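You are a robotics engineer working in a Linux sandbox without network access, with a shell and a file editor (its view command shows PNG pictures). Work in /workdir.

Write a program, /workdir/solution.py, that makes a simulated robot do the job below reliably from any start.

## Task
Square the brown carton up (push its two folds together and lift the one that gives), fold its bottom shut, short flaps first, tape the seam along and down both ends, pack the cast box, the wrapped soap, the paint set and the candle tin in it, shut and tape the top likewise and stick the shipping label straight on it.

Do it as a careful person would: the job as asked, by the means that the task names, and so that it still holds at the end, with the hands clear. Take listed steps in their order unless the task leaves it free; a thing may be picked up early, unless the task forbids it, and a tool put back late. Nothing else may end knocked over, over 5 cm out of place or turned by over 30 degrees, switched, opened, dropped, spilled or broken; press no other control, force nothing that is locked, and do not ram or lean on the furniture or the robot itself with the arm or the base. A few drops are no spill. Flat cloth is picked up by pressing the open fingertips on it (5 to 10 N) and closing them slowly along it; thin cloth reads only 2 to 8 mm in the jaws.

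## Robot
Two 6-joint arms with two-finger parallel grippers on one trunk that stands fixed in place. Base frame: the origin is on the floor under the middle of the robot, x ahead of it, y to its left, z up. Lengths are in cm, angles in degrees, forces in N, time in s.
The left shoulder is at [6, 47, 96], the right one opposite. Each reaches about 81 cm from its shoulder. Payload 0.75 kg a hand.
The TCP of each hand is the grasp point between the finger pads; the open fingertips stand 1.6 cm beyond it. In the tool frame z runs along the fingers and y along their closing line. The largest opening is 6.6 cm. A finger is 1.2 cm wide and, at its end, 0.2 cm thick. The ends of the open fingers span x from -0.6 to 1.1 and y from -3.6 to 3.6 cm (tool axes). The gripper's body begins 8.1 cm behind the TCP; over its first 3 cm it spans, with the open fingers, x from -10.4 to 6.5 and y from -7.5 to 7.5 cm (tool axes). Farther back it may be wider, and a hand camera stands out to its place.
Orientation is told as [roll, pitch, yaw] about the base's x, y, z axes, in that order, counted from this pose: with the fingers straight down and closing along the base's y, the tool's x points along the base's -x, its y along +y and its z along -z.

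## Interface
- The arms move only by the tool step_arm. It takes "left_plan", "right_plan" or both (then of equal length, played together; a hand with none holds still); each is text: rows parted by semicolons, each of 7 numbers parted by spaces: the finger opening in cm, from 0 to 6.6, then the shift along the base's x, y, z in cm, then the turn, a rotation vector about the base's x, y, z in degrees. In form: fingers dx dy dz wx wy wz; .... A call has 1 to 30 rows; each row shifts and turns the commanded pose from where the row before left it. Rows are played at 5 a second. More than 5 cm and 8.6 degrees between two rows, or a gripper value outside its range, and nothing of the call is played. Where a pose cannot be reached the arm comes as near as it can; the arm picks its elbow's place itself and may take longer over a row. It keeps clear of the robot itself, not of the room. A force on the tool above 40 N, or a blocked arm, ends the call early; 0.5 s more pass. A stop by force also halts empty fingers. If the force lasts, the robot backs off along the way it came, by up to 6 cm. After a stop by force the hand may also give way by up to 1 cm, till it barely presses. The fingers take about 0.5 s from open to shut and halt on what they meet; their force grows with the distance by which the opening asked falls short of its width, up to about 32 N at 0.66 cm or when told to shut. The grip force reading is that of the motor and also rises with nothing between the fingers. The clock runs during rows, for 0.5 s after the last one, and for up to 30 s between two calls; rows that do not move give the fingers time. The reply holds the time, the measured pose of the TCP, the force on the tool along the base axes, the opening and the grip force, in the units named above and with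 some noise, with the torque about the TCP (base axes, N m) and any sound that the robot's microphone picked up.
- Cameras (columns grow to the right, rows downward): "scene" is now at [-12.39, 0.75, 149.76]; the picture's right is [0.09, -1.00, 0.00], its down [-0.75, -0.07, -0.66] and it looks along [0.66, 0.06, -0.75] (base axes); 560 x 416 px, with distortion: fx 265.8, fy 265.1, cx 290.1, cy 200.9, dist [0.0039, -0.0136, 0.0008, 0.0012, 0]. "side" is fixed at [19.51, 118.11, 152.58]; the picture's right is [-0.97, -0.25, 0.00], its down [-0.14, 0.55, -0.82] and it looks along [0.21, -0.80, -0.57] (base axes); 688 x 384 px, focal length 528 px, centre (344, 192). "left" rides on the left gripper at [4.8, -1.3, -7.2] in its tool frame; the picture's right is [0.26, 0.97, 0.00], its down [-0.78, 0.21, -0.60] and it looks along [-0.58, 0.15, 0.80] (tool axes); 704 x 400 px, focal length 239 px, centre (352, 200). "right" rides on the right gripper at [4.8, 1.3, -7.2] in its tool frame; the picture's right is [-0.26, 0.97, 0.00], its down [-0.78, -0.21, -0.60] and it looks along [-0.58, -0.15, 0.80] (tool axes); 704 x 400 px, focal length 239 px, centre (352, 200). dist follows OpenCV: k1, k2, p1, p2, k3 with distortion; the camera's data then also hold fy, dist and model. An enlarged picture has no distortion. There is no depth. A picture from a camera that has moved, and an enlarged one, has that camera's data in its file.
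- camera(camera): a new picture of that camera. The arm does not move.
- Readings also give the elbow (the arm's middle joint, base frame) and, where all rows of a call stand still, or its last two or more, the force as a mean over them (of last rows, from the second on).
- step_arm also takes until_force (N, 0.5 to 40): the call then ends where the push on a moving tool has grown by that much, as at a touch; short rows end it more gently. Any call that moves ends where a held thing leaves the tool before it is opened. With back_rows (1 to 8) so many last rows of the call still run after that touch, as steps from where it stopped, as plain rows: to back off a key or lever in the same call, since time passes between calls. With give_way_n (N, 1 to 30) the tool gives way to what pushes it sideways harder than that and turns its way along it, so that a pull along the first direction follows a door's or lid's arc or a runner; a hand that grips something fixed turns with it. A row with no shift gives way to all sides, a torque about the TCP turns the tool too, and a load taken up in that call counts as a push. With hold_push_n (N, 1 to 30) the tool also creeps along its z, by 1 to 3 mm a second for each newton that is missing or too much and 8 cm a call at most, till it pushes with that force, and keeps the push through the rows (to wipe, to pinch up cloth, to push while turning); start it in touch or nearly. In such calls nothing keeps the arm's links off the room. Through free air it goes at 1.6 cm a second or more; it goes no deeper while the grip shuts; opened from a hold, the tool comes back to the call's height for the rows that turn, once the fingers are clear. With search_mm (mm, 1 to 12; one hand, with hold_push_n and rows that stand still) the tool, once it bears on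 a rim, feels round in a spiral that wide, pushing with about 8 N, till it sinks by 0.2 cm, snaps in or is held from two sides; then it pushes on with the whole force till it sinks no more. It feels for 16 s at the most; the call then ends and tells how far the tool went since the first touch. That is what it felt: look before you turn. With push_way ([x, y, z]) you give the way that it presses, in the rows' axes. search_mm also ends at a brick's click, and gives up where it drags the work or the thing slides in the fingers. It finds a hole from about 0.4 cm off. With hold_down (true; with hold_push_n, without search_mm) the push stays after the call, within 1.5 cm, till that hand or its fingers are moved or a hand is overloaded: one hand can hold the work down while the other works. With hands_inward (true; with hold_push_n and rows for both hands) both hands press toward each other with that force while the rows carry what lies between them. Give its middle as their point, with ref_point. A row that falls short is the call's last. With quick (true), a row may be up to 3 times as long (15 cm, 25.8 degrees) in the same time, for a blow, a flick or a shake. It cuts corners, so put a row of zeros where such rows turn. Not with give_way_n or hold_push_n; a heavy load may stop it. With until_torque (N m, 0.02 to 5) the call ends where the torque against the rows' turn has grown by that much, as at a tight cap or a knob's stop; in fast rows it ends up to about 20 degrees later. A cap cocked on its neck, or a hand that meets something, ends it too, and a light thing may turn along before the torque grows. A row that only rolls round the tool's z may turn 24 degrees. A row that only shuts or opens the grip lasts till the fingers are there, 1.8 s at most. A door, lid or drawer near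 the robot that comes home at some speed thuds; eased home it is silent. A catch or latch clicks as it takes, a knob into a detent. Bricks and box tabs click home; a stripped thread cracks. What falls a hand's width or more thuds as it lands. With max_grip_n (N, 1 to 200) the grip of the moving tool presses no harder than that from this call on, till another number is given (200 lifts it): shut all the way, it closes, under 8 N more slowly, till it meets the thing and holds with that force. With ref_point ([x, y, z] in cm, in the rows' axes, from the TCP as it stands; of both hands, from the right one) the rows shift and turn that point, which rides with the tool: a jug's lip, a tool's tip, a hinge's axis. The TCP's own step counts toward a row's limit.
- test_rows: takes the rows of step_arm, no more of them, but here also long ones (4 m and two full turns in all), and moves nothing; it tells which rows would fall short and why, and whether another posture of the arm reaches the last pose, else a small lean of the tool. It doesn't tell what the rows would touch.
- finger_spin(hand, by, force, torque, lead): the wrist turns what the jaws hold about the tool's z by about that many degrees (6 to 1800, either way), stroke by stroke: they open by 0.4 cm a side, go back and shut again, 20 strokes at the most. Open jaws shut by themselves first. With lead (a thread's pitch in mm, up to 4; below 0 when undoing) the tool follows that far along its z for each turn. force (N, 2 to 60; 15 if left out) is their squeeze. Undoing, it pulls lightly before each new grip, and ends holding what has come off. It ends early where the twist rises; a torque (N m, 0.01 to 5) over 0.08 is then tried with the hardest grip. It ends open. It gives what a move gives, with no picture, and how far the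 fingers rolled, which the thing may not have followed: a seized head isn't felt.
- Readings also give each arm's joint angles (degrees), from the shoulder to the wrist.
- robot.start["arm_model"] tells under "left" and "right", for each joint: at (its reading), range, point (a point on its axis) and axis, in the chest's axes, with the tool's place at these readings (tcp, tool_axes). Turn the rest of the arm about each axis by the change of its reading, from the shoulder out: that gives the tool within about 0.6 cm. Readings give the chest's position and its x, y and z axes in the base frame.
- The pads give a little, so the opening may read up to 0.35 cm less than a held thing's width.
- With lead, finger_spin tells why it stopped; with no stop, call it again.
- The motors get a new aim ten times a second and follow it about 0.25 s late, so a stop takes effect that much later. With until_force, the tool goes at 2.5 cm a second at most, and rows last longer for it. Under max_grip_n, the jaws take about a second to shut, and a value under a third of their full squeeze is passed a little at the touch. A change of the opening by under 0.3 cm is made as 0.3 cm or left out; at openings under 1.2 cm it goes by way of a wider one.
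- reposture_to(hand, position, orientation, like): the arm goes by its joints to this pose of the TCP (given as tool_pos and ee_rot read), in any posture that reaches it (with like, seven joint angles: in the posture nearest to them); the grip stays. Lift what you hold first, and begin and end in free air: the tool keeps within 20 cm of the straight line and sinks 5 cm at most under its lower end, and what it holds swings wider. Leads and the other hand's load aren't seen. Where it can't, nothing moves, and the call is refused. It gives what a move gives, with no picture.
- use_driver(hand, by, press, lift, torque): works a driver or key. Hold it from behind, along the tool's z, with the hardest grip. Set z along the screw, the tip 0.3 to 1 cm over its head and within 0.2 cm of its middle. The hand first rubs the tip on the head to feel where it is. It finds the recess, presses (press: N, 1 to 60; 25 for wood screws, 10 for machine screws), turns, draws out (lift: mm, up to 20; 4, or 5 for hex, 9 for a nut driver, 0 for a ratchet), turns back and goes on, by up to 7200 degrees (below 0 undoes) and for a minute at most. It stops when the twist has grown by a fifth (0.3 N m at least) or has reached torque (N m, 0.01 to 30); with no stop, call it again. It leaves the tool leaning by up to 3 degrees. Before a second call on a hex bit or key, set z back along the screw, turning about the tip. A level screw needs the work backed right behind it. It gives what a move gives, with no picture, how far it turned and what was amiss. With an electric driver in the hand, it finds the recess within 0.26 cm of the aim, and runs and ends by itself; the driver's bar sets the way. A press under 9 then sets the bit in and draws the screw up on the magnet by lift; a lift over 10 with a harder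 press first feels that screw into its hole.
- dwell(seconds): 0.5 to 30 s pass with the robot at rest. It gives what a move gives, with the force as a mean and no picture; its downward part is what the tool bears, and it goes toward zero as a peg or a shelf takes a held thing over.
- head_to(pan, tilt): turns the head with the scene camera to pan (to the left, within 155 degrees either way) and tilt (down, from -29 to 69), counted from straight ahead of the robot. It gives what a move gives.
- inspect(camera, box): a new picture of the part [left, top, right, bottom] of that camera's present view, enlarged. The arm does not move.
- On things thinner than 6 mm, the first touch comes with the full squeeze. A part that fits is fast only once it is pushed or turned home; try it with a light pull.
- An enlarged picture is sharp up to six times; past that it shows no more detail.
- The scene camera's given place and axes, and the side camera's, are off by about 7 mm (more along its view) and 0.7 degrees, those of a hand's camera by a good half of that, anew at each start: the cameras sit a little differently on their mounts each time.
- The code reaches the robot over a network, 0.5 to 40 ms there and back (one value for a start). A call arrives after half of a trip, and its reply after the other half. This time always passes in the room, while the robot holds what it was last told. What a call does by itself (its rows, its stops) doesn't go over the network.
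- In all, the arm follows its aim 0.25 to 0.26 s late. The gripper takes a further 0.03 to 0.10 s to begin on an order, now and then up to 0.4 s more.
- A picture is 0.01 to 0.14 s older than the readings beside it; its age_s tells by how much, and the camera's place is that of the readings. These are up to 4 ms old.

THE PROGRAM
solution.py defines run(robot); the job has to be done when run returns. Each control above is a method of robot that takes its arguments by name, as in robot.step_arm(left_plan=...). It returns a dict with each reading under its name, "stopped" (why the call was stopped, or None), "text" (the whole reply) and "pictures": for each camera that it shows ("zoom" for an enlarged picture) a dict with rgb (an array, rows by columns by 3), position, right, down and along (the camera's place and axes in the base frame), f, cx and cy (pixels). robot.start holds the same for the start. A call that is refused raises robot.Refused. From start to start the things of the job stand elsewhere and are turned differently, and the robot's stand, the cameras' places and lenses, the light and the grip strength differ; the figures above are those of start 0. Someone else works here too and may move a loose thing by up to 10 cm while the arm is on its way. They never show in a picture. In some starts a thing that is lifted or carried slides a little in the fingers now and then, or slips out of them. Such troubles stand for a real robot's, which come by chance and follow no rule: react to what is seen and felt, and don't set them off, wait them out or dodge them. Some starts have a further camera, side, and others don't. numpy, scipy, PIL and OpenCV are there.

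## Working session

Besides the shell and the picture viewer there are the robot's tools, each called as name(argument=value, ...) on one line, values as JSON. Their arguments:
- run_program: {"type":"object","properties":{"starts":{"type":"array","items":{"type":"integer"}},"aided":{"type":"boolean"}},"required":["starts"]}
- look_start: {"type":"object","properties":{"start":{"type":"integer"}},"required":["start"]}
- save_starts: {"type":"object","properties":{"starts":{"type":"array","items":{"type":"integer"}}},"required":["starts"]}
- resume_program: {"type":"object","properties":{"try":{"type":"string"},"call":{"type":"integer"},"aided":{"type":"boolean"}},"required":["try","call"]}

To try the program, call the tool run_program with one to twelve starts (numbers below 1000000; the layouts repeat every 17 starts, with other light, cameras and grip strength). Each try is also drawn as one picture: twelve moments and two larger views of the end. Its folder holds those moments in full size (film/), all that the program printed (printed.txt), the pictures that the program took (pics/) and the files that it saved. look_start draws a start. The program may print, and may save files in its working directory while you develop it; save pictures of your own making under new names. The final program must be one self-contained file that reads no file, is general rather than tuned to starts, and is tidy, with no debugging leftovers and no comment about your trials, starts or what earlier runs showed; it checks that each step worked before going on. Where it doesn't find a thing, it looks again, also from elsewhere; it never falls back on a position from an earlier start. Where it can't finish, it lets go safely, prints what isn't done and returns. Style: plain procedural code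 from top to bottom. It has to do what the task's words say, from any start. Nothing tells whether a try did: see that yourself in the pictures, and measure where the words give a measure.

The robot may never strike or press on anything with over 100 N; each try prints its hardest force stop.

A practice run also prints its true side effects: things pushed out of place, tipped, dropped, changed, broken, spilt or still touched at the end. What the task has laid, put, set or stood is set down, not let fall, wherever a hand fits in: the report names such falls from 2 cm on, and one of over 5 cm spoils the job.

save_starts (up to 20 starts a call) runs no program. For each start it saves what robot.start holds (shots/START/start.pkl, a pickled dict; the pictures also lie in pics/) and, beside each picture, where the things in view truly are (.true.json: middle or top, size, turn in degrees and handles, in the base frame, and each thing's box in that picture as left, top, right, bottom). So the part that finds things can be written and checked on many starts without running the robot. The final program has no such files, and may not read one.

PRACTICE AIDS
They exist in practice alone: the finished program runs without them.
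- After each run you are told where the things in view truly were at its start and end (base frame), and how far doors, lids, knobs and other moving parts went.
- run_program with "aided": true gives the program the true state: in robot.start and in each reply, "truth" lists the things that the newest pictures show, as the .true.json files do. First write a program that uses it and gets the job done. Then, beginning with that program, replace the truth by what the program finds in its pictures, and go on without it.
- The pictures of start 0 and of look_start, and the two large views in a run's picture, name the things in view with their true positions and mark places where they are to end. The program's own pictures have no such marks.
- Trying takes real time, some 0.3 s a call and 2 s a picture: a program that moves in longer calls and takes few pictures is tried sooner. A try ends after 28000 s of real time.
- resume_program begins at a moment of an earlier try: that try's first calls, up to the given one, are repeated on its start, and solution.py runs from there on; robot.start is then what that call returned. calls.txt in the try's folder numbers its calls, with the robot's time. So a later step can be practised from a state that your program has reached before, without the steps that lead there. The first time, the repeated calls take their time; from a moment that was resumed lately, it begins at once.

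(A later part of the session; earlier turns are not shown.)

```bash
cd /workdir; ls; wc -l dev/src/*.py; cat dev/src/10_base.py
```

```text
build
dev
lg
mont.py
pics
runs
shots
show
solution.py
start0
v
  321 dev/src/10_base.py
   50 dev/src/20_camera.py
   84 dev/src/30_cal.py
  260 dev/src/40_see.py
   55 dev/src/50_plan.py
  202 dev/src/60_square.py
  184 dev/src/70_flaps.py
  121 dev/src/80_tape.py
   18 dev/src/99.py
 1295 total
"""Squares, closes, tapes, packs and labels a carton with two arms and the head camera."""
from types import SimpleNamespace

import cv2
import numpy as np
from scipy.ndimage import binary_fill_holes
from scipy.optimize import least_squares
from scipy.spatial.transform import Rotation

HANDS = ("left", "right")
SIDE = {"left": 1, "right": -1}
UP = np.array([0.0, 0.0, 1.0])
TABLE = 74.0
OPEN = 6.6

S = SimpleNamespace()  # all that the program has been told or has found out


class Trouble(Exception):
    """A step that cannot be finished."""


# ---------------------------------------------------------------- geometry
def turn(vector):
    return Rotation.from_rotvec(np.radians(vector)).as_matrix()


def turn_of(R):
    return np.degrees(Rotation.from_matrix(R).as_rotvec())


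def cos_sin(angle):
    return np.cos(np.radians(angle)), np.sin(np.radians(angle))


def rx(angle):
    c, s = cos_sin(angle)
    return np.array([[1, 0, 0], [0, c, -s], [0, s, c]])


def ry(angle):
    c, s = cos_sin(angle)
    return np.array([[c, 0, s], [0, 1, 0], [-s, 0, c]])


def rz(angle):
    c, s = cos_sin(angle)
    return np.array([[c, -s, 0], [s, c, 0], [0, 0, 1]])


def wrap(angle, period=360):
    return (angle + period / 2) % period - period / 2


def spot(place, u, v, z):
    """The point at height z, u along and v across a place (x, y, heading)."""
    return np.array([place[0], place[1], 0]) + rz(place[2]) @ (u, v, z)


def lean(heading, dip, roll=0):
    """Hand axes: fingers toward a heading, dip degrees under level; at roll 0 the hand camera is below."""
    return rz(heading) @ ry(dip + 90) @ rz(roll)


def shifted(pose, by):
    return pose[0] + np.asarray(by, float), pose[1]


def raised(poses, cm):
    return {h: shifted(pose, cm * UP) for h, pose in poses.items()}


def backed(pose, cm):
    return shifted(pose, -cm * pose[1][:, 2])


# ---------------------------------------------------------------- the arms (a pose is fingertip, hand axes)
SHOULDER = {"left": np.array([6.0, 47, 96]), "right": np.array([6.0, -47, 96])}
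UPPER_ARM, FOREARM = np.array([5.955, 0, 30.0]), 30.0
TCP_TO_TIP = np.array([0.25, 0, 1.6])
WRIST_TO_TIP = TCP_TO_TIP + (0, 0, 19.98)
LOWEST = np.array([-175, -104, 0, -175, 10, -175])
HIGHEST = np.array([175, 70, 166, 175, 126, 175])
PLAY = np.array([0.2, 0.82, 0.5, 0, 0, 0])  # how far each joint trails its aim
PARKED = {h: (np.array([27, 56 * SIDE[h], 104.0]), lean(0, 90)) for h in HANDS}


def forward(h, q):
    s = -SIDE[h]
    R = rz(s * q[0]) @ ry(q[1])
    elbow = SHOULDER[h] + R @ UPPER_ARM
    R = R @ ry(q[2])
    wrist = elbow + R[:, 2] * FOREARM
    R = R @ rz(s * q[3]) @ ry(q[4]) @ rz(s * q[5])
    return wrist + R @ WRIST_TO_TIP, R


def inverse(h, pose):
    """Joint angles for a pose; one that is too far gives the stretched arm."""
    s, upper = -SIDE[h], np.linalg.norm(UPPER_ARM)
    w = pose[0] - pose[1] @ WRIST_TO_TIP - SHOULDER[h]
    bend = np.arccos(np.clip((w @ w - upper**2 - FOREARM**2) / (2 * upper * FOREARM), -1, 1))
    slant = np.arctan2(UPPER_ARM[0], UPPER_ARM[2])
    rise = np.arctan2(np.hypot(w[0], w[1]), w[2]) - np.arctan2(FOREARM * np.sin(bend), upper + FOREARM * np.cos(bend))
    q1, q2, q3 = np.degrees([np.arctan2(w[1], w[0]), rise - slant, bend + slant])
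    M = (rz(q1) @ ry(q2 + q3)).T @ pose[1]
    q4, q5, q6 = np.degrees([np.arctan2(M[1, 2], M[0, 2]), np.arccos(np.clip(M[2, 2], -1, 1)),
                             np.arctan2(M[2, 1], -M[2, 0])])
    return np.array([s * q1, q2, q3, s * q4, q5, s * q6])


def reach(h, pose):
    """Degrees that the joint nearest to its end has left in a pose; a cm that is left to stretch counts as four."""
    q = inverse(h, pose) - S.zero[h]
    stretch = np.linalg.norm(pose[0] - pose[1] @ WRIST_TO_TIP - SHOULDER[h])
    return min((q - LOWEST).min(), (HIGHEST - q).min(), 4 * (60.1 - stretch))


def read_joints(h):
    roll, pitch, yaw = S.reply[h + "_ee_rot"]
    R = rz(yaw) @ ry(pitch) @ rx(roll) @ ry(180)
    return inverse(h, (np.array(S.reply[h + "_tool_pos"]) + R @ TCP_TO_TIP, R))


def where(h):
    return forward(h, read_joints(h) + S.zero[h])


def opening(h):
    return S.reply[h + "_width"]


def behind(h):
    """From the commanded fingertip to the true one."""
    return where(h)[0] - S.goal[h][0]


def ask(control, **arguments):
    reply = getattr(S.robot, control)(**arguments)
    if "left_tool_pos" in reply:
        S.reply = {name: value for name, value in reply.items() if name != "pictures"}
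    S.heard += "".join(line for line in reply["text"].splitlines() if line.startswith("heard"))
    return reply


def anchor(h):
    """Count the next rows from where the hand has come to rest."""
    S.goal[h] = where(h)
    S.aim[h] = forward(h, read_joints(h) + S.lag[h])


def rows_for(h, path):
    rows, q = [], inverse(h, S.goal[h])
    for pose in path:
        before, q = q, inverse(h, pose)
        S.lag[h] = np.clip(S.lag[h] + np.clip(8 * (q - before), -PLAY, PLAY), -PLAY, PLAY)
        (p0, R0), (p1, R1) = S.aim[h], forward(h, q - S.zero[h] + S.lag[h])
        step = (p1 - R1 @ TCP_TO_TIP) - (p0 - R0 @ TCP_TO_TIP)
        rows.append(" ".join("%.3f" % v for v in (S.width[h], *step, *turn_of(R1 @ R0.T))))
        S.goal[h], S.aim[h] = pose, (p1, R1)
    return "; ".join(rows)


def play(paths, **options):
    """Play one pose a row for each hand; tells whether all rows ran."""
    count = max(len(path) for path in paths.values())
    paths = {h: path + [path[-1]] * (count - len(path)) for h, path in paths.items()}
    for part in np.array_split(np.arange(count), -(-count // 30)):
        plans = {h + "_plan": rows_for(h, [paths[h][i] for i in part]) for h in paths}
        reply = ask("step_arm", **plans, **options)
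        if reply["stopped"] or "out of reach" in reply["text"]:
            for h in paths:
                S.lag[h] = np.zeros(6)
                anchor(h)
            return False
    return True


def press(left=None, right=None, cm=0.8, degrees=5, **options):
    """Straight lines through poses, counted from the last command, so that a push is kept."""
    stops = {h: [v] if isinstance(v, tuple) else v for h, v in zip(HANDS, (left, right)) if v is not None}
    last, paths = {h: S.goal[h] for h in stops}, {h: [] for h in stops}
    for i in range(max(len(v) for v in stops.values())):
        ahead = {h: v[min(i, len(v) - 1)] for h, v in stops.items()}
        legs = {h: (ahead[h][0] - last[h][0], turn_of(ahead[h][1] @ last[h][1].T)) for h in stops}
        count = int(max(max(np.linalg.norm(d) / cm, np.linalg.norm(w) / degrees) for d, w in legs.values()) + 0.99)
        for h, (d, w) in legs.items():
            paths[h] += [(last[h][0] + d * t, turn(w * t) @ last[h][1]) for t in np.linspace(0, 1, max(count, 1) + 1)[1:]]
        last = ahead
    return play(paths, **options)


def move(left=None, right=None, cm=2.5, **options):
    """Straight lines through free air."""
    for h, stops in zip(HANDS, (left, right)):
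        if stops is not None:
            anchor(h)
    return press(left, right, cm=cm, degrees=6, **options)


def arrive(**poses):
    """Move to poses and correct what is left."""
    for _ in range(3):
        move(**poses, cm=1.5)
        if max(np.linalg.norm(where(h)[0] - pose[0]) for h, pose in poses.items()) < 0.45:
            return True
    return False


def lift(cm, *hands):
    return press(**{h: shifted(S.goal[h], cm * UP) for h in hands}, cm=2)


def back_off(ways):
    return move(**{h: shifted(where(h), way) for h, way in ways.items()})


def jaws(force=200, **widths):
    S.width.update(widths)
    return play({h: [S.goal[h]] * 2 for h in widths}, max_grip_n=force)


def per_hand(steps):
    """A list of {hand: pose} as {hand: list of poses}."""
    return {h: [step[h] for step in steps] for h in steps[0]}


# ---------------------------------------------------------------- keeping clear
def grid(xs, ys, zs):
    return np.array([(x, y, z) for x in xs for y in ys for z in zs], float)


HAND_BODY = np.vstack([grid((-2, 2), (-7.5, -4, 0, 4, 7.5), (-8.6, -11)), grid((4, 6.5), (-2, 2), (-9.7, -13)),
                       grid((-6.5, -9, -11.5), (-2.2, 2.2), (-11, -15)), grid((-3, 3), (-3, 3), (-16, -21, -25))])
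ROOM = {"table": ((40, 0, 0), 200, 200, TABLE), "deck": ((-12.5, 0, 0), 30, 62, 83.0),
        "mast": ((-22, 0, 0), 5, 5, 150.0)}  # each a block: place, half length, half width, top


def hand_points(pose, width, load=()):
    fingers = [(x * (0.4 + 0.33 * d), y * (width / 2 + 0.2 + 0.3 * d), -d)
               for d in (0, 2.5, 5, 7.5) for x in (-1, 1) for y in (-1, 1)]
    return pose[0] + np.vstack([fingers, HAND_BODY, *load]) @ pose[1].T


def clearance(points, blocks):
    gaps = [99.0]
    for place, half_length, half_width, top in blocks:
        local = np.abs((points - spot(place, 0, 0, 0)) @ rz(place[2]))
        gaps.append(np.max([local[:, 0] - half_length, local[:, 1] - half_width, points[:, 2] - top], axis=0).min())
    return min(gaps)


def apart(a, b):
    return np.linalg.norm(a[:, None] - b[None], axis=2).min()


def joint_path(h, poses):
    path = []
    for a, b in zip(poses, poses[1:]):
        qa, qb = inverse(h, a), inverse(h, b)
        fine = [forward(h, qa + (qb - qa) * t) for t in np.linspace(0, 1, 13)]
        size = max(max(np.linalg.norm(p[0] - o[0]) / 3.6, np.linalg.norm(turn_of(p[1] @ o[1].T)) / 7)
                   for o, p in zip(fine, fine[1:]))
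        count = int(max(12 * size, np.abs(qb - qa).max() / 9)) + 1
        path += [forward(h, qa + (qb - qa) * t) for t in np.linspace(0, 1, count + 1)[1:]]
    return path


def route(h, goal, others):
    """The first of some ways to a pose that keeps clear of all things and of the other hand's points."""
    def room(pose):
        points = hand_points(pose, max(S.width[h], opening(h)), S.load[h])
        return min(clearance(points, S.blocks.values()), apart(points, others) - 2.5)

    start, best = where(h), (-99, None)
    enough = min(2.5, room(start) - 0.3, room(goal) - 0.3)
    out = np.array([-0.4, SIDE[h], 0.6])
    detours = [(0 * UP, 0 * UP)] + [(a * d, b * d) for d in (5 * UP, 10 * UP, 8 * out, 16 * UP, 15 * out)
                                    for a, b in ((1, 0), (0, 1), (1, 1))]
    for middle in ([], [PARKED[h]]):
        for first, last in detours:
            poses = [start] + [shifted(start, first)] * bool(first.any()) + middle
            poses += [shifted(goal, last)] * bool(last.any()) + [goal]
            if all(reach(h, pose) > 8 for pose in poses[1:-1]):
                path = joint_path(h, poses)
                gap = min(room(pose) for pose in path)
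                if gap >= enough:
                    return path
                best = max(best, (gap, path), key=lambda pair: pair[0])
    if best[0] < min(0, enough - 1):
        raise Trouble("the %s hand finds no free way" % h)
    return best[1]


def travel(**goals):
    """Bring the hands to poses by free ways, together where they cannot meet."""
    def points(h, pose):
        return hand_points(pose, S.width[h], S.load[h])

    paths = {}
    for h, other in (HANDS, HANDS[::-1]):
        if h in goals:
            anchor(h)
            paths[h] = route(h, goals[h], points(other, goals.get(other) or where(other)))
    turns = [paths]
    if len(paths) == 2:
        count = max(len(path) for path in paths.values())
        both = {h: path + [path[-1]] * (count - len(path)) for h, path in paths.items()}
        if min(apart(points("left", a), points("right", b)) for a, b in zip(*both.values())) < 4:
            turns = [{"right": route("right", PARKED["right"], points("left", where("left")))},
                     {"left": paths["left"]}, {"right": joint_path("right", [PARKED["right"], goals["right"]])}]
    for part in turns:
        if not play(part):
            return False
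    return True


def park(*hands):
    return travel(**{h: PARKED[h] for h in hands or HANDS if h not in S.busy})
```

```bash
cd /workdir; cat dev/src/70_flaps.py dev/src/80_tape.py dev/src/99.py
```

```text
# ---------------------------------------------------------------- the standing carton
# Its place has u toward the robot and v to the right. Flap angles count inward from upright.
BOTTOM_UP, UPRIGHT = 90.85, 83.4  # heights of the short flaps' hinges
STANDING = sheet(22.6, 15.6, (TABLE + 0.5, TABLE + 9.5))


def carton_shape():
    shape = [("brown", cuboid(22.4, 15.5, TABLE, S.flaps["hinge"] + 0.45))]
    for name, axis, side in (("short", 0, 1), ("short", 0, -1), ("left", 1, -1), ("right", 1, 1)):
        c, s = cos_sin(S.flaps[name])
        if c > 0.3:
            corners = np.array([(side * ((11.15, 7.7)[axis] - r * s), w * (7.4, 11.0)[axis], S.flaps["hinge"] + 0.35 * axis + r * c)
                                for r in (-2, FLAP) for w in (-1, 1)])
            shape.append(("brown", corners[:, (axis, 1 - axis, 2)]))
    return shape


def note_carton(place=None, **flaps):
    S.flaps.update(flaps)
    S.carton = S.carton if place is None else np.array(place, float)
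    corners = np.vstack([corners for _, corners in carton_shape()])
    low, high = corners.min(axis=0), corners.max(axis=0)
    S.blocks["carton"] = (across(S.carton, (low[1] + high[1]) / 2), 11.3, (high[1] - low[1]) / 2, high[2])


def find_carton(cm, degrees):
    place, fit = locate(view(spot(S.carton, 0, 0, TABLE + 9), 17 + cm), carton_shape(), S.carton, cm, degrees)
    log('  carton', place, true_carton(place), '%.2f' % fit, flaps())  #dev
    return place, fit


def see_carton():
    """Look for the carton with the hands out of the way, first where it should be."""
    park()
    for cm, degrees, enough in ((3, 8, 0.9), (14, 45, 0.9), (20, 90, 0.78)):
        place, fit = find_carton(cm, degrees)
        if fit > enough:
            return note_carton(place)
    raise Trouble("the carton does not stand as it should")


def moved(a, b):
    return np.hypot(*(a - b)[:2]) > 1.3 or abs(wrap(a[2] - b[2], 180)) > 5


def come_to_carton(poses_at):
    """Bring the hands to poses at the carton and look again from there, as it may have been moved meanwhile."""
    before = S.carton
    travel(**poses_at(before))
    if moved(find_carton(11, 15)[0], before):
        see_carton()
        travel(**poses_at(S.carton))


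def pinching(place):
    return {"right": (spot(place, 0, HALF_WIDTH, S.flaps["hinge"] + 4.2), lean(place[2] + 180, 90))}


def way_room(place, least):
    """The room for sliding the carton to a place by its right flap."""
    way = np.linspace(S.carton, place, 6)
    return least_of(least, lambda: place[0] - S.table_x[0] - 7, lambda: floor_room(STANDING, way[2:]) + 0.5,
                    lambda: slack([pinching(p) for p in way[2::3]], least))


def slide_carton(place, meanwhile=None):
    """Slide the carton to a place by its right flap."""
    S.width["right"] = OPEN
    come_to_carton(lambda p: raised(pinching(p), 7))
    move(**pinching(S.carton), cm=1.5)
    jaws(right=0)
    st('pinched', 'right')  #dev
    press(**per_hand([pinching(p) for p in np.linspace(S.carton, place, 9)[1:]]), cm=1.2, degrees=4)
    note_carton(place)
    if meanwhile:
        meanwhile()
    jaws(right=4)
    lift(6, "right")
    see_carton()


def bring_carton(room_of, headings):
    """Slide the carton to a place where some work has room, unless it has where it stands."""
    for _ in range(3):
        options = [(0, S.carton)] + [(0.7 + 0.3 * cost, place) for cost, place in places_near(S.carton, headings)]
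        place, _ = choose(options, lambda place, least: least_of(
            least, lambda: room_of(place, least), lambda: way_room(place, least)))
        if not moved(place, S.carton):
            return
        slide_carton(place)


# ---------------------------------------------------------------- folding the flaps
def at_short_flaps(place, angle, reach_out=3.4):
    """Open hands astride the end walls, the inner fingers on the short flaps."""
    c, s = cos_sin(angle)
    radius = np.interp(angle, (60, 130), (5.5, 4.5))
    return {h: (spot(place, side * (HALF_LENGTH - radius * s + reach_out), 1.5 * side, S.flaps["hinge"] + radius * c),
                lean(place[2] + 90 * side, 76)) for h, side in SIDE.items()}


def over_long_flap(angle):
    """Distance from the seam and height of a fingertip on a long flap."""
    c, s = cos_sin(angle)
    gap = 0.2 + 0.85 * abs(cos_sin(angle - 45)[1])
    return HALF_WIDTH - 6 * s + gap * c, S.flaps["hinge"] + 0.35 + 6 * c + gap * s


def at_long_flap(place, h, angle):
    v, z = over_long_flap(angle)
    return spot(place, 0, -SIDE[h] * v, z), lean(place[2] + 90 * SIDE[h], 45)


def holding_seam(place, angle):
    """The left hand at the near end, one finger on the left flap; when that is shut the other is on the right one."""
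    v, z = over_long_flap(angle)
    return spot(place, 7.5, 1.6 - v, z), lean(place[2] + 180, 55)


def folding_room(place, least):
    steps = [{h: at_long_flap(place, h, angle) for h in HANDS} for angle in (105, 40, -25)]
    steps += [at_short_flaps(place, angle) for angle in (-20, 130)] + [{"left": holding_seam(place, a)} for a in (20, 105)]
    return slack(steps, least - 0.5) + 0.5


def crease_short_flaps():
    """Fold both short flaps in and pinch them against the end walls, so that they stay down."""
    S.width.update(left=OPEN, right=OPEN)
    come_to_carton(lambda place: raised(at_short_flaps(place, -20), 6))
    move(**at_short_flaps(S.carton, -20), cm=1.5)
    press(**per_hand([at_short_flaps(S.carton, angle) for angle in range(-10, 131, 10)]), cm=1.1)
    st('130')  #dev
    for width, reach_out in ((4.5, 2.6), (2.6, 2.8), (1, 3.0)):
        S.width.update(left=width, right=width)
        press(**raised(at_short_flaps(S.carton, 130, reach_out), -0.5), cm=0.2, max_grip_n=20)
    ask("dwell", seconds=3)
    st('creased')  #dev
    S.width.update(left=OPEN, right=OPEN)
    press(**raised(at_short_flaps(S.carton, 130, 1.8), -0.3), cm=0.3, max_grip_n=200)
    move(**raised(at_short_flaps(S.carton, 130, 1.8), 14), cm=1.8)
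    note_carton(short=95)


def fold_long_flaps():
    """Fold both long flaps and leave the left hand on the seam; tells whether they have come down."""
    first = min(-25, S.flaps["left"] - 20)
    S.width.update(left=OPEN, right=OPEN)

    def outside(place):
        return {h: shifted(at_long_flap(place, h, angle), rz(place[2]) @ (0, -2.5 * SIDE[h], 1))
                for h, angle in zip(HANDS, (first, -25))}

    come_to_carton(outside)
    move(left=at_long_flap(S.carton, "left", first), right=at_long_flap(S.carton, "right", -25), cm=1.2)
    angles = np.arange(first, 106, 10)
    press(*[[at_long_flap(S.carton, h, max(angle, -25) if h == "right" else angle) for angle in angles] for h in HANDS], cm=1.1)
    press(*[at_long_flap(S.carton, h, 108) for h in HANDS])
    st('long', pos=True)  #dev
    if max(where(h)[0][2] for h in HANDS) > S.flaps["hinge"] + 1.8:
        press(*[[at_long_flap(S.carton, h, angle) for angle in range(90, -1, -15)] for h in HANDS], cm=1.5)
        lift(6, *HANDS)
        note_carton(left=30, right=30)
        return False
    press(left=[at_long_flap(S.carton, "left", angle) for angle in range(90, -1, -10)], cm=1.3)
    S.width["left"] = 3.2
    move(left=[shifted(S.goal["left"], rz(S.carton[2]) @ (2, -3, 5)), shifted(holding_seam(S.carton, 10), 5 * UP),
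               holding_seam(S.carton, 10)])
    press(left=[holding_seam(S.carton, angle) for angle in range(20, 111, 10)], cm=1)
    move(right=shifted(where("right"), rz(S.carton[2]) @ (0, 5, 7)), cm=1.5)
    note_carton(left=90, right=90)
    S.busy = {"left"}
    st('held', 'left', pos=True)  #dev
    return True


def fold_shut():
    for _ in range(2):
        crease_short_flaps()
        if fold_long_flaps():
            return
        see_carton()
    raise Trouble("the flaps do not fold shut")


# ---------------------------------------------------------------- taping
# In the gun's own frame x runs from the handle to the roller and z along the roller. Lifted by its
# handle, the gun swings between the fingers till the handle's end rests on the hand.
ROLLER, GRIP = np.array([14.15, -5.05, 0.1]), np.array([-5.3, -1.72, -1.4])
GUN_IN_HAND = rx(180) @ ry(48)
GUN_UPRIGHT = np.array([[0, -1, 0], [0, 0, 1], [-1, 0, 0]])
GUN = np.vstack([drum(5.45, -2.6, 2.6, 3.8, 0.75)[::3], cuboid(3, 5.5, -2.8, 2.8, 14, -3.6), cuboid(2, 2.2, -1.7, 1.7, -14.4, -1.72)])
HELD_GUN = (GUN - GRIP) @ GUN_IN_HAND.T - TCP_TO_TIP
# The stroke: the roller's u, v and height over the seam, then the gun's forward lean, sideways tilt and swing.
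BEFORE_FAR_END = [(-15.5, -0.9, 3, 14, -6, 0), (-14.5, -0.9, -4.9, -6, -6, 0)]
UP_FAR_END = [(-8.5, -0.9, -4.9, -8, -6, 0), (-8.5, -0.9, -1.2, -8, -6, 0)]
ONTO_SEAM = [(-10, -0.8, 0.2, -6, -8, 0), (-11, -0.6, 1.4, -4, -10, 0), (-10, -0.5, 1.3, 2, -12, 0), (-8, -0.5, 0.2, 6, -12, 0),
             (-4, -0.5, 0.2, 10, -12, 0)]
ALONG_SEAM = [(8.5, -0.7, 0.2, 32, -12, 0)]
ROUND_NEAR_EDGE = [(11, -0.9, 0.8, 45, -10, 1), (12.3, -1.1, 1.2, 58, -5, 2), (13.2, -1.3, 1, 75, 0, 3)]
DOWN_NEAR_END = [(9.8, -1.6, 0.8, 75, 0, 3), (9.8, -1.6, -2.2, 75, 0, 3)]
TEAR_OFF = [(14, -1.6, -2, 72, 0, 3), (15, -1, 0.6, 50, 0, 3), (15, -1, 6, 40, 0, 0)]


def with_gun(place, stops, aside=0):
    poses = []
    for u, v, height, forward_lean, tilt, swing in stops:
        axes = rz(place[2] + swing) @ rx(tilt) @ ry(forward_lean) @ GUN_UPRIGHT
        R = axes @ GUN_IN_HAND.T
        poses.append((spot(place, u, v + aside, S.flaps["hinge"] + 0.55 + height) + axes @ (GRIP - ROLLER) + R @ TCP_TO_TIP, R))
    return poses


def pinning(place):
    return spot(place, -3, -5.3, S.flaps["hinge"] + 1.2), lean(place[2] + 90, 45)


def taping_room(place, least):
    far = with_gun(place, BEFORE_FAR_END)
    return least_of(least, lambda: slack([{"left": pinning(place)}] + [{"right": pose} for pose in far], least),
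                    lambda: slack([{"right": pose} for pose in with_gun(place, ALONG_SEAM + DOWN_NEAR_END)], least - 1) + 1,
                    lambda: floor_room(hand_points(far[1], 2, [HELD_GUN]), [(0, 0, 0)]))


def on_gun_handle(place):
    poses = [(spot(place, GRIP[0] + 0.3, GRIP[1], TABLE + 0.45), lean(place[2] + 180 + twist, 90)) for twist in (0, 3, 6, 9)]
    return next((pose for pose in poses if reach("right", pose) > 5), poses[-1])


def take_gun():
    for _ in range(3):
        S.width["right"] = OPEN
        come_to("tape gun", lambda place: {"right": shifted(on_gun_handle(place), 9 * UP)})
        S.gun_rest = S.places["tape gun"]
        if move(right=shifted(on_gun_handle(S.gun_rest), 5 * UP)) and move(right=on_gun_handle(S.gun_rest), cm=1):
            jaws(right=0)
            st('gun', 'right')  #dev
            if 1.6 < opening("right") < 2.8 and lift(22, "right") and opening("right") > 1.6:
                S.load["right"] = [HELD_GUN]
                forget("tape gun")
                gun_report('lifted')  #dev
                return
        jaws(right=OPEN)
        back_off({"right": 8 * UP})
        park("right")
    raise Trouble("I cannot take the tape gun")


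def put_gun_back():
    rest = on_gun_handle(S.gun_rest)
    travel(right=shifted(rest, 22 * UP))
    press(right=shifted(rest, 0.5 * UP), cm=1.6)
    jaws(right=OPEN)
    S.load["right"] = []
    move(right=shifted(rest, 9 * UP))
    note("tape gun", S.gun_rest)


def stroke(stops, aside=0, cm=0.6):
    """Draw the gun through some stops; tells whether tape was heard coming off the roll."""
    S.heard = ""
    for stop in stops[:-1] * D.fine:  #dev
        press(right=with_gun(S.carton, [stop], aside), cm=cm, degrees=3)  #dev
        gun_report(str(stop))  #dev
    stops = stops[-1:] if D.fine else stops  #dev
    press(right=with_gun(S.carton, stops, aside), cm=cm, degrees=3)
    gun_report(str(stops[-1]))  #dev
    return "rip" in S.heard


def stick_to_far_end():
    """Roll up the far end wall till the tape takes; tells how far aside of the usual line it did."""
    travel(right=with_gun(S.carton, BEFORE_FAR_END)[0])
    for aside in (0, -1, 1, -2, 2):
        arrive(right=with_gun(S.carton, BEFORE_FAR_END, aside)[1])
        gun_report('pre')  #dev
        if stroke(UP_FAR_END, aside):
            return aside
        press(right=shifted(S.goal["right"], rz(S.carton[2]) @ (-6, 0, 0)))
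    raise Trouble("the tape does not stick to the carton")


def tape_seam():
    """With the left hand on the shut flaps, tape up the far end, along the seam and down the near end."""
    S.busy = {"left"}  #dev
    take_gun()
    aside = stick_to_far_end()
    stroke(ONTO_SEAM, aside)
    lift(4, "left")
    S.width["left"] = OPEN
    move(left=(spot(S.carton, 4, -14, S.flaps["hinge"] + 7), lean(S.carton[2] + 110, 42)))
    stroke(ALONG_SEAM, aside, cm=0.9)
    move(left=[shifted(pinning(S.carton), 4 * UP), shifted(pinning(S.carton), 0.8 * UP)], cm=1.8)
    press(left=shifted(pinning(S.carton), -1.8 * UP), cm=0.7)
    st('pinned', 'left')  #dev
    stroke(ROUND_NEAR_EDGE, aside)
    stroke(DOWN_NEAR_END, aside, cm=0.4)
    stroke(TEAR_OFF, aside, cm=0.8)
    lift(6, "left")
    S.busy = set()
    park("left")
    put_gun_back()
    see_carton()
    zoom(spot(S.carton, 3, 0, S.flaps['hinge']), 12)  #dev


def look_around():
    del S.blocks["unknown"], S.blocks["behind"]
    look_over_table()
    for side in (1, -1):
        survey_again(side)


def closing_room(place, least):
    return least_of(least, lambda: folding_room(place, least), lambda: taping_room(place, least))


def place_for_closing():
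    see_carton()
    bring_carton(closing_room, range(145, 176, 5))


STEPS = [("cal", calibrate), ("look", look_around), ("square", square_up), ("stand", stand_on_end), ("place", place_for_closing),
         ("fold", fold_shut), ("tape", tape_seam)]
```

```bash
cd /workdir; cat build; cat dev/spy.py dev/extra.py
```

```text
#!/usr/bin/env python3
"""build [final] | build [RUN STEP] [-u LAST]; lines ending in #dev are dropped from the final"""
import sys,glob,pickle,os,re
os.chdir('/workdir'); a=sys.argv[1:]
src=''.join(open(f).read() for f in sorted(glob.glob('dev/src/*.py')))
clean=''.join(l for l in src.splitlines(True) if not l.rstrip().endswith('#dev')).rstrip()+'\n'
open('dev/sol.py','w').write(clean)
if a==['final']: open('solution.py','w').write(clean); compile(clean,'s','exec'); print('final',len(clean.splitlines()),'lines'); sys.exit()
until=None; resume=None
if '-u' in a: i=a.index('-u'); until=int(a[i+1]); a=a[:i]+a[i+2:]
if a:
    run=os.path.basename(sorted(glob.glob('runs/'+a[0]+('' if '_' in a[0] else '*')))[0]); resume=(run,int(a[1]))
    print('try',run,'call',pickle.load(open('runs/%s/ck/%02d.pkl'%resume,'rb'))['n'])
src+='\nimport sys; sys.path.insert(0,"/workdir/dev")\nfrom spy import log,st,D,flaps,drive\nexec(open("/workdir/dev/extra.py").read())\ndef run(robot): drive(robot,globals(),%r,%r)\n'%(resume,until)
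compile(src,'s','exec'); open('solution.py','w').write(src)
"""dev harness: logs, keeps pictures and truth, checkpoints between steps"""
import os,pickle,sys,time,traceback,shutil,numpy as np,cv2
np.set_printoptions(precision=2,suppress=True,linewidth=170)
D=type('D',(),{})(); D.n=0; D.truth={}; D.tag=''; D.hist=[]; D.fine=1
def log(*a):
    with open('log.txt','a') as f: print('%3d'%D.n,*a,file=f)
QUIET=('left_','right_','clock','chest','head','left joints','right joints','stops so far','stopped in')
class Spy:
    def __init__(s,robot,M): s.r=robot; s.M=M; s.start=robot.start; s.Refused=robot.Refused; s.note(robot.start)
    def note(s,r):
        if 'clock' in r: D.clock=r['clock']
        for t in r.get('truth',[]): D.truth[t['name']]=dict(t,t=D.clock,n=D.n)
    def __getattr__(s,name):
        def f(**kw):
            r=getattr(s.r,name)(**kw); S=s.M['S']
            if name!='test_rows': D.n+=1
            s.note(r); who='<'.join(x.name for x in traceback.extract_stack()[::-1] if x.name not in('f','ask','play','press','move','zoom','<lambda>','<listcomp>','<dictcomp>'))
            who='<'.join(who.split('<')[:2])
            D.hist.append(dict(n=D.n,name=name,who=who,kw=kw,r={k:v for k,v in r.items() if k not in('pictures','truth')},goal=dict(getattr(S,'goal',{})),fl=flaps()))
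            if name=='step_arm':
                extra=[l[:150] for l in r['text'].split('\n') if not l.startswith(QUIET)]
                if r['stopped'] or extra: log('  !',who,(r['stopped'] or '').replace('stopped in ','').replace('the force on the tool','F')[:60],extra or '')
            for k,c in r.get('pictures',{}).items():
                if name=='step_arm': continue
                os.makedirs('my',exist_ok=True); b='my/%03d_%s_%s'%(D.n,k[0],who.replace('<','-'))
                cv2.imwrite(b+'.png',c['rgb'][:,:,::-1])
                pickle.dump(dict({a:v for a,v in c.items() if a!='rgb'},truth=dict(D.truth),S={a:v for a,v in vars(S).items() if a!='robot'},n=D.n),open(b+'.pkl','wb'))
            return r
        return f
def f1(v,d=1): return '('+','.join('%.*f'%(d,x) for x in v)+')'
def flaps():
    s=[''.join(w[0] if w!='back' else 'k' for w in n.split()[2:])+'=%.0f'%t['now'] for n,t in D.truth.items() if n.startswith('brown carton ') and 'now' in t and t['n']==D.n and abs(t['now'])>3 and 'back wall' not in n]
    b=D.truth.get('brown carton')
    return ' '.join(sorted(s,key=lambda x:(x[1],x[0])))+(' | %s %.0f %.0f'%(f1(b['centre']),b['yaw'],b['tilt']) if b and b['n']==D.n else '')
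def st(tag,*hs,pos=False):
    M=D.M; S=M['S']
    log(tag,*['%s%s e%s F%s%s'%(h[0],f1(M['where'](h)[0]) if pos else '',f1(M['behind'](h)),f1(S.reply[h+'_force'],0),' w%.1f'%S.reply[h+'_width'] if S.reply[h+'_width']<6.3 else '') for h in hs or M['HANDS']],flaps())
def drive(robot,M,resume=None,until=None):
    S=M['S']; D.M=M; steps=M['STEPS']; names=[s[0] if isinstance(s[0],str) else s[0].__name__ for s in steps]; k=0; D.clock=0; os.makedirs('ck',exist_ok=True); t0=time.time()
    if resume:
        for f in os.listdir(f'/workdir/runs/{resume[0]}/ck'): 
            if int(f[:2])<=resume[1]: shutil.copy(f'/workdir/runs/{resume[0]}/ck/{f}','ck')
        k=resume[1]; ck=pickle.load(open('ck/%02d.pkl'%k,'rb')); vars(S).update(ck['S']); D.n=ck['n']; D.truth=ck['truth']; S.robot=Spy(robot,M)
    else: M['begin'](Spy(robot,M))
    try:
        for i in range(k,len(steps) if until is None else until+1):
            pickle.dump(dict(S={a:v for a,v in vars(S).items() if a!='robot'},n=D.n,truth=D.truth),open('ck/%02d.pkl'%i,'wb'))
            log('== %d %s  t=%.0f wall=%.0f'%(i,names[i],D.clock,time.time()-t0)); steps[i][1]()
        pickle.dump(dict(S={a:v for a,v in vars(S).items() if a!='robot'},n=D.n,truth=D.truth),open('ck/%02d.pkl'%(i+1),'wb')); log('== END t=%.0f wall=%.0f'%(D.clock,time.time()-t0),flaps())
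    except Exception as e:
        log('FAILED',repr(e),flaps(),'' if type(e).__name__=='Trouble' else ''.join(traceback.format_exc().splitlines(True)[-8:]))
    finally: pickle.dump(D.hist,open('hist.pkl','wb'))
def load(b):
    b=b[:-4] if b[-4]=='.' else b; c=pickle.load(open(b+'.pkl','rb')); c['rgb']=cv2.imread(b+'.png')[:,:,::-1].copy(); return c

TN={'feeder':'label feeder','tape gun':'red tape gun','flat carton':'brown carton'}
def true_error(name,p):
    t=D.truth.get(TN.get(name,name))
    if not t or t['n']!=D.n: return ''
    return 'err %s'%np.r_[p[:2]-t['centre'][:2],wrap(p[2]-t['yaw']-90*(name in('feeder','flat carton')),180)*(name!='candle tin')]
def true_carton(p=None):
    T=D.truth; b=T.get('brown carton'); t=T.get('brown carton inside')
    if not b or not t or b['n']!=D.n: return None
    f=np.array(b['centre'],float); n=rz(b['yaw']+90)[:2,0]; n=n*np.sign(n@(np.array(t['top'][:2])-f[:2]))
    c=np.r_[f[:2]+7.65*n,180+wrap(b['yaw'],180)]
    return c if p is None else np.r_[p[:2]-c[:2],wrap(p[2]-c[2],180)]
def true_gun(guess):
    t=D.truth['red tape gun']; c=np.array(t['centre'],float); hd=np.array(t['handles'][0],float)-c
    def f(w):
        R=turn(w)@guess; A=np.abs(R[2])@[15.35,6.25,2.9]
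        return np.r_[(R@GH-hd)/0.06,(np.degrees(np.arccos(np.clip(R[2,2],-1,1)))-t['tilt'])/0.4,(A-(t['foot_top_z'][1]-t['foot_top_z'][0])/2)/0.15,w/30]
    return c,turn(least_squares(f,np.zeros(3)).x)@guess
def gun_report(tag,h='right'):
    if D.truth.get('red tape gun',{}).get('n')!=D.n: return log(tag,S.heard[-40:])
    p,R=where(h); G=R@GUN_IN_HAND; c,Rg=true_gun(G); C=true_carton(); C=S.carton if C is None else C; o=spot(C,0,0,S.flaps['hinge']+.55); Rc=rz(C[2])
    kin=p-R@TCP_TO_TIP+G@(ROLLER-GRIP); true=c+Rg@ROLLER; f=lambda v,d=1:'('+','.join('%.*f'%(d,x) for x in v)+')'
    log(tag.replace(' ',''),'true',f((true-o)@Rc),'-kin',f((true-kin)@Rc),'dR',f(turn_of(G.T@Rg),0),'T%.2f'%(np.array(S.reply[h+'_torque'])@Rc)[1],'C',f(C-S.carton),''.join(w[0] for w in S.heard.replace('heard','').replace(':',' ').split())[-12:])
GH=np.array([-9.36,-1.66,0]); ROL=np.array([14.15,-5.05,0.1])
```

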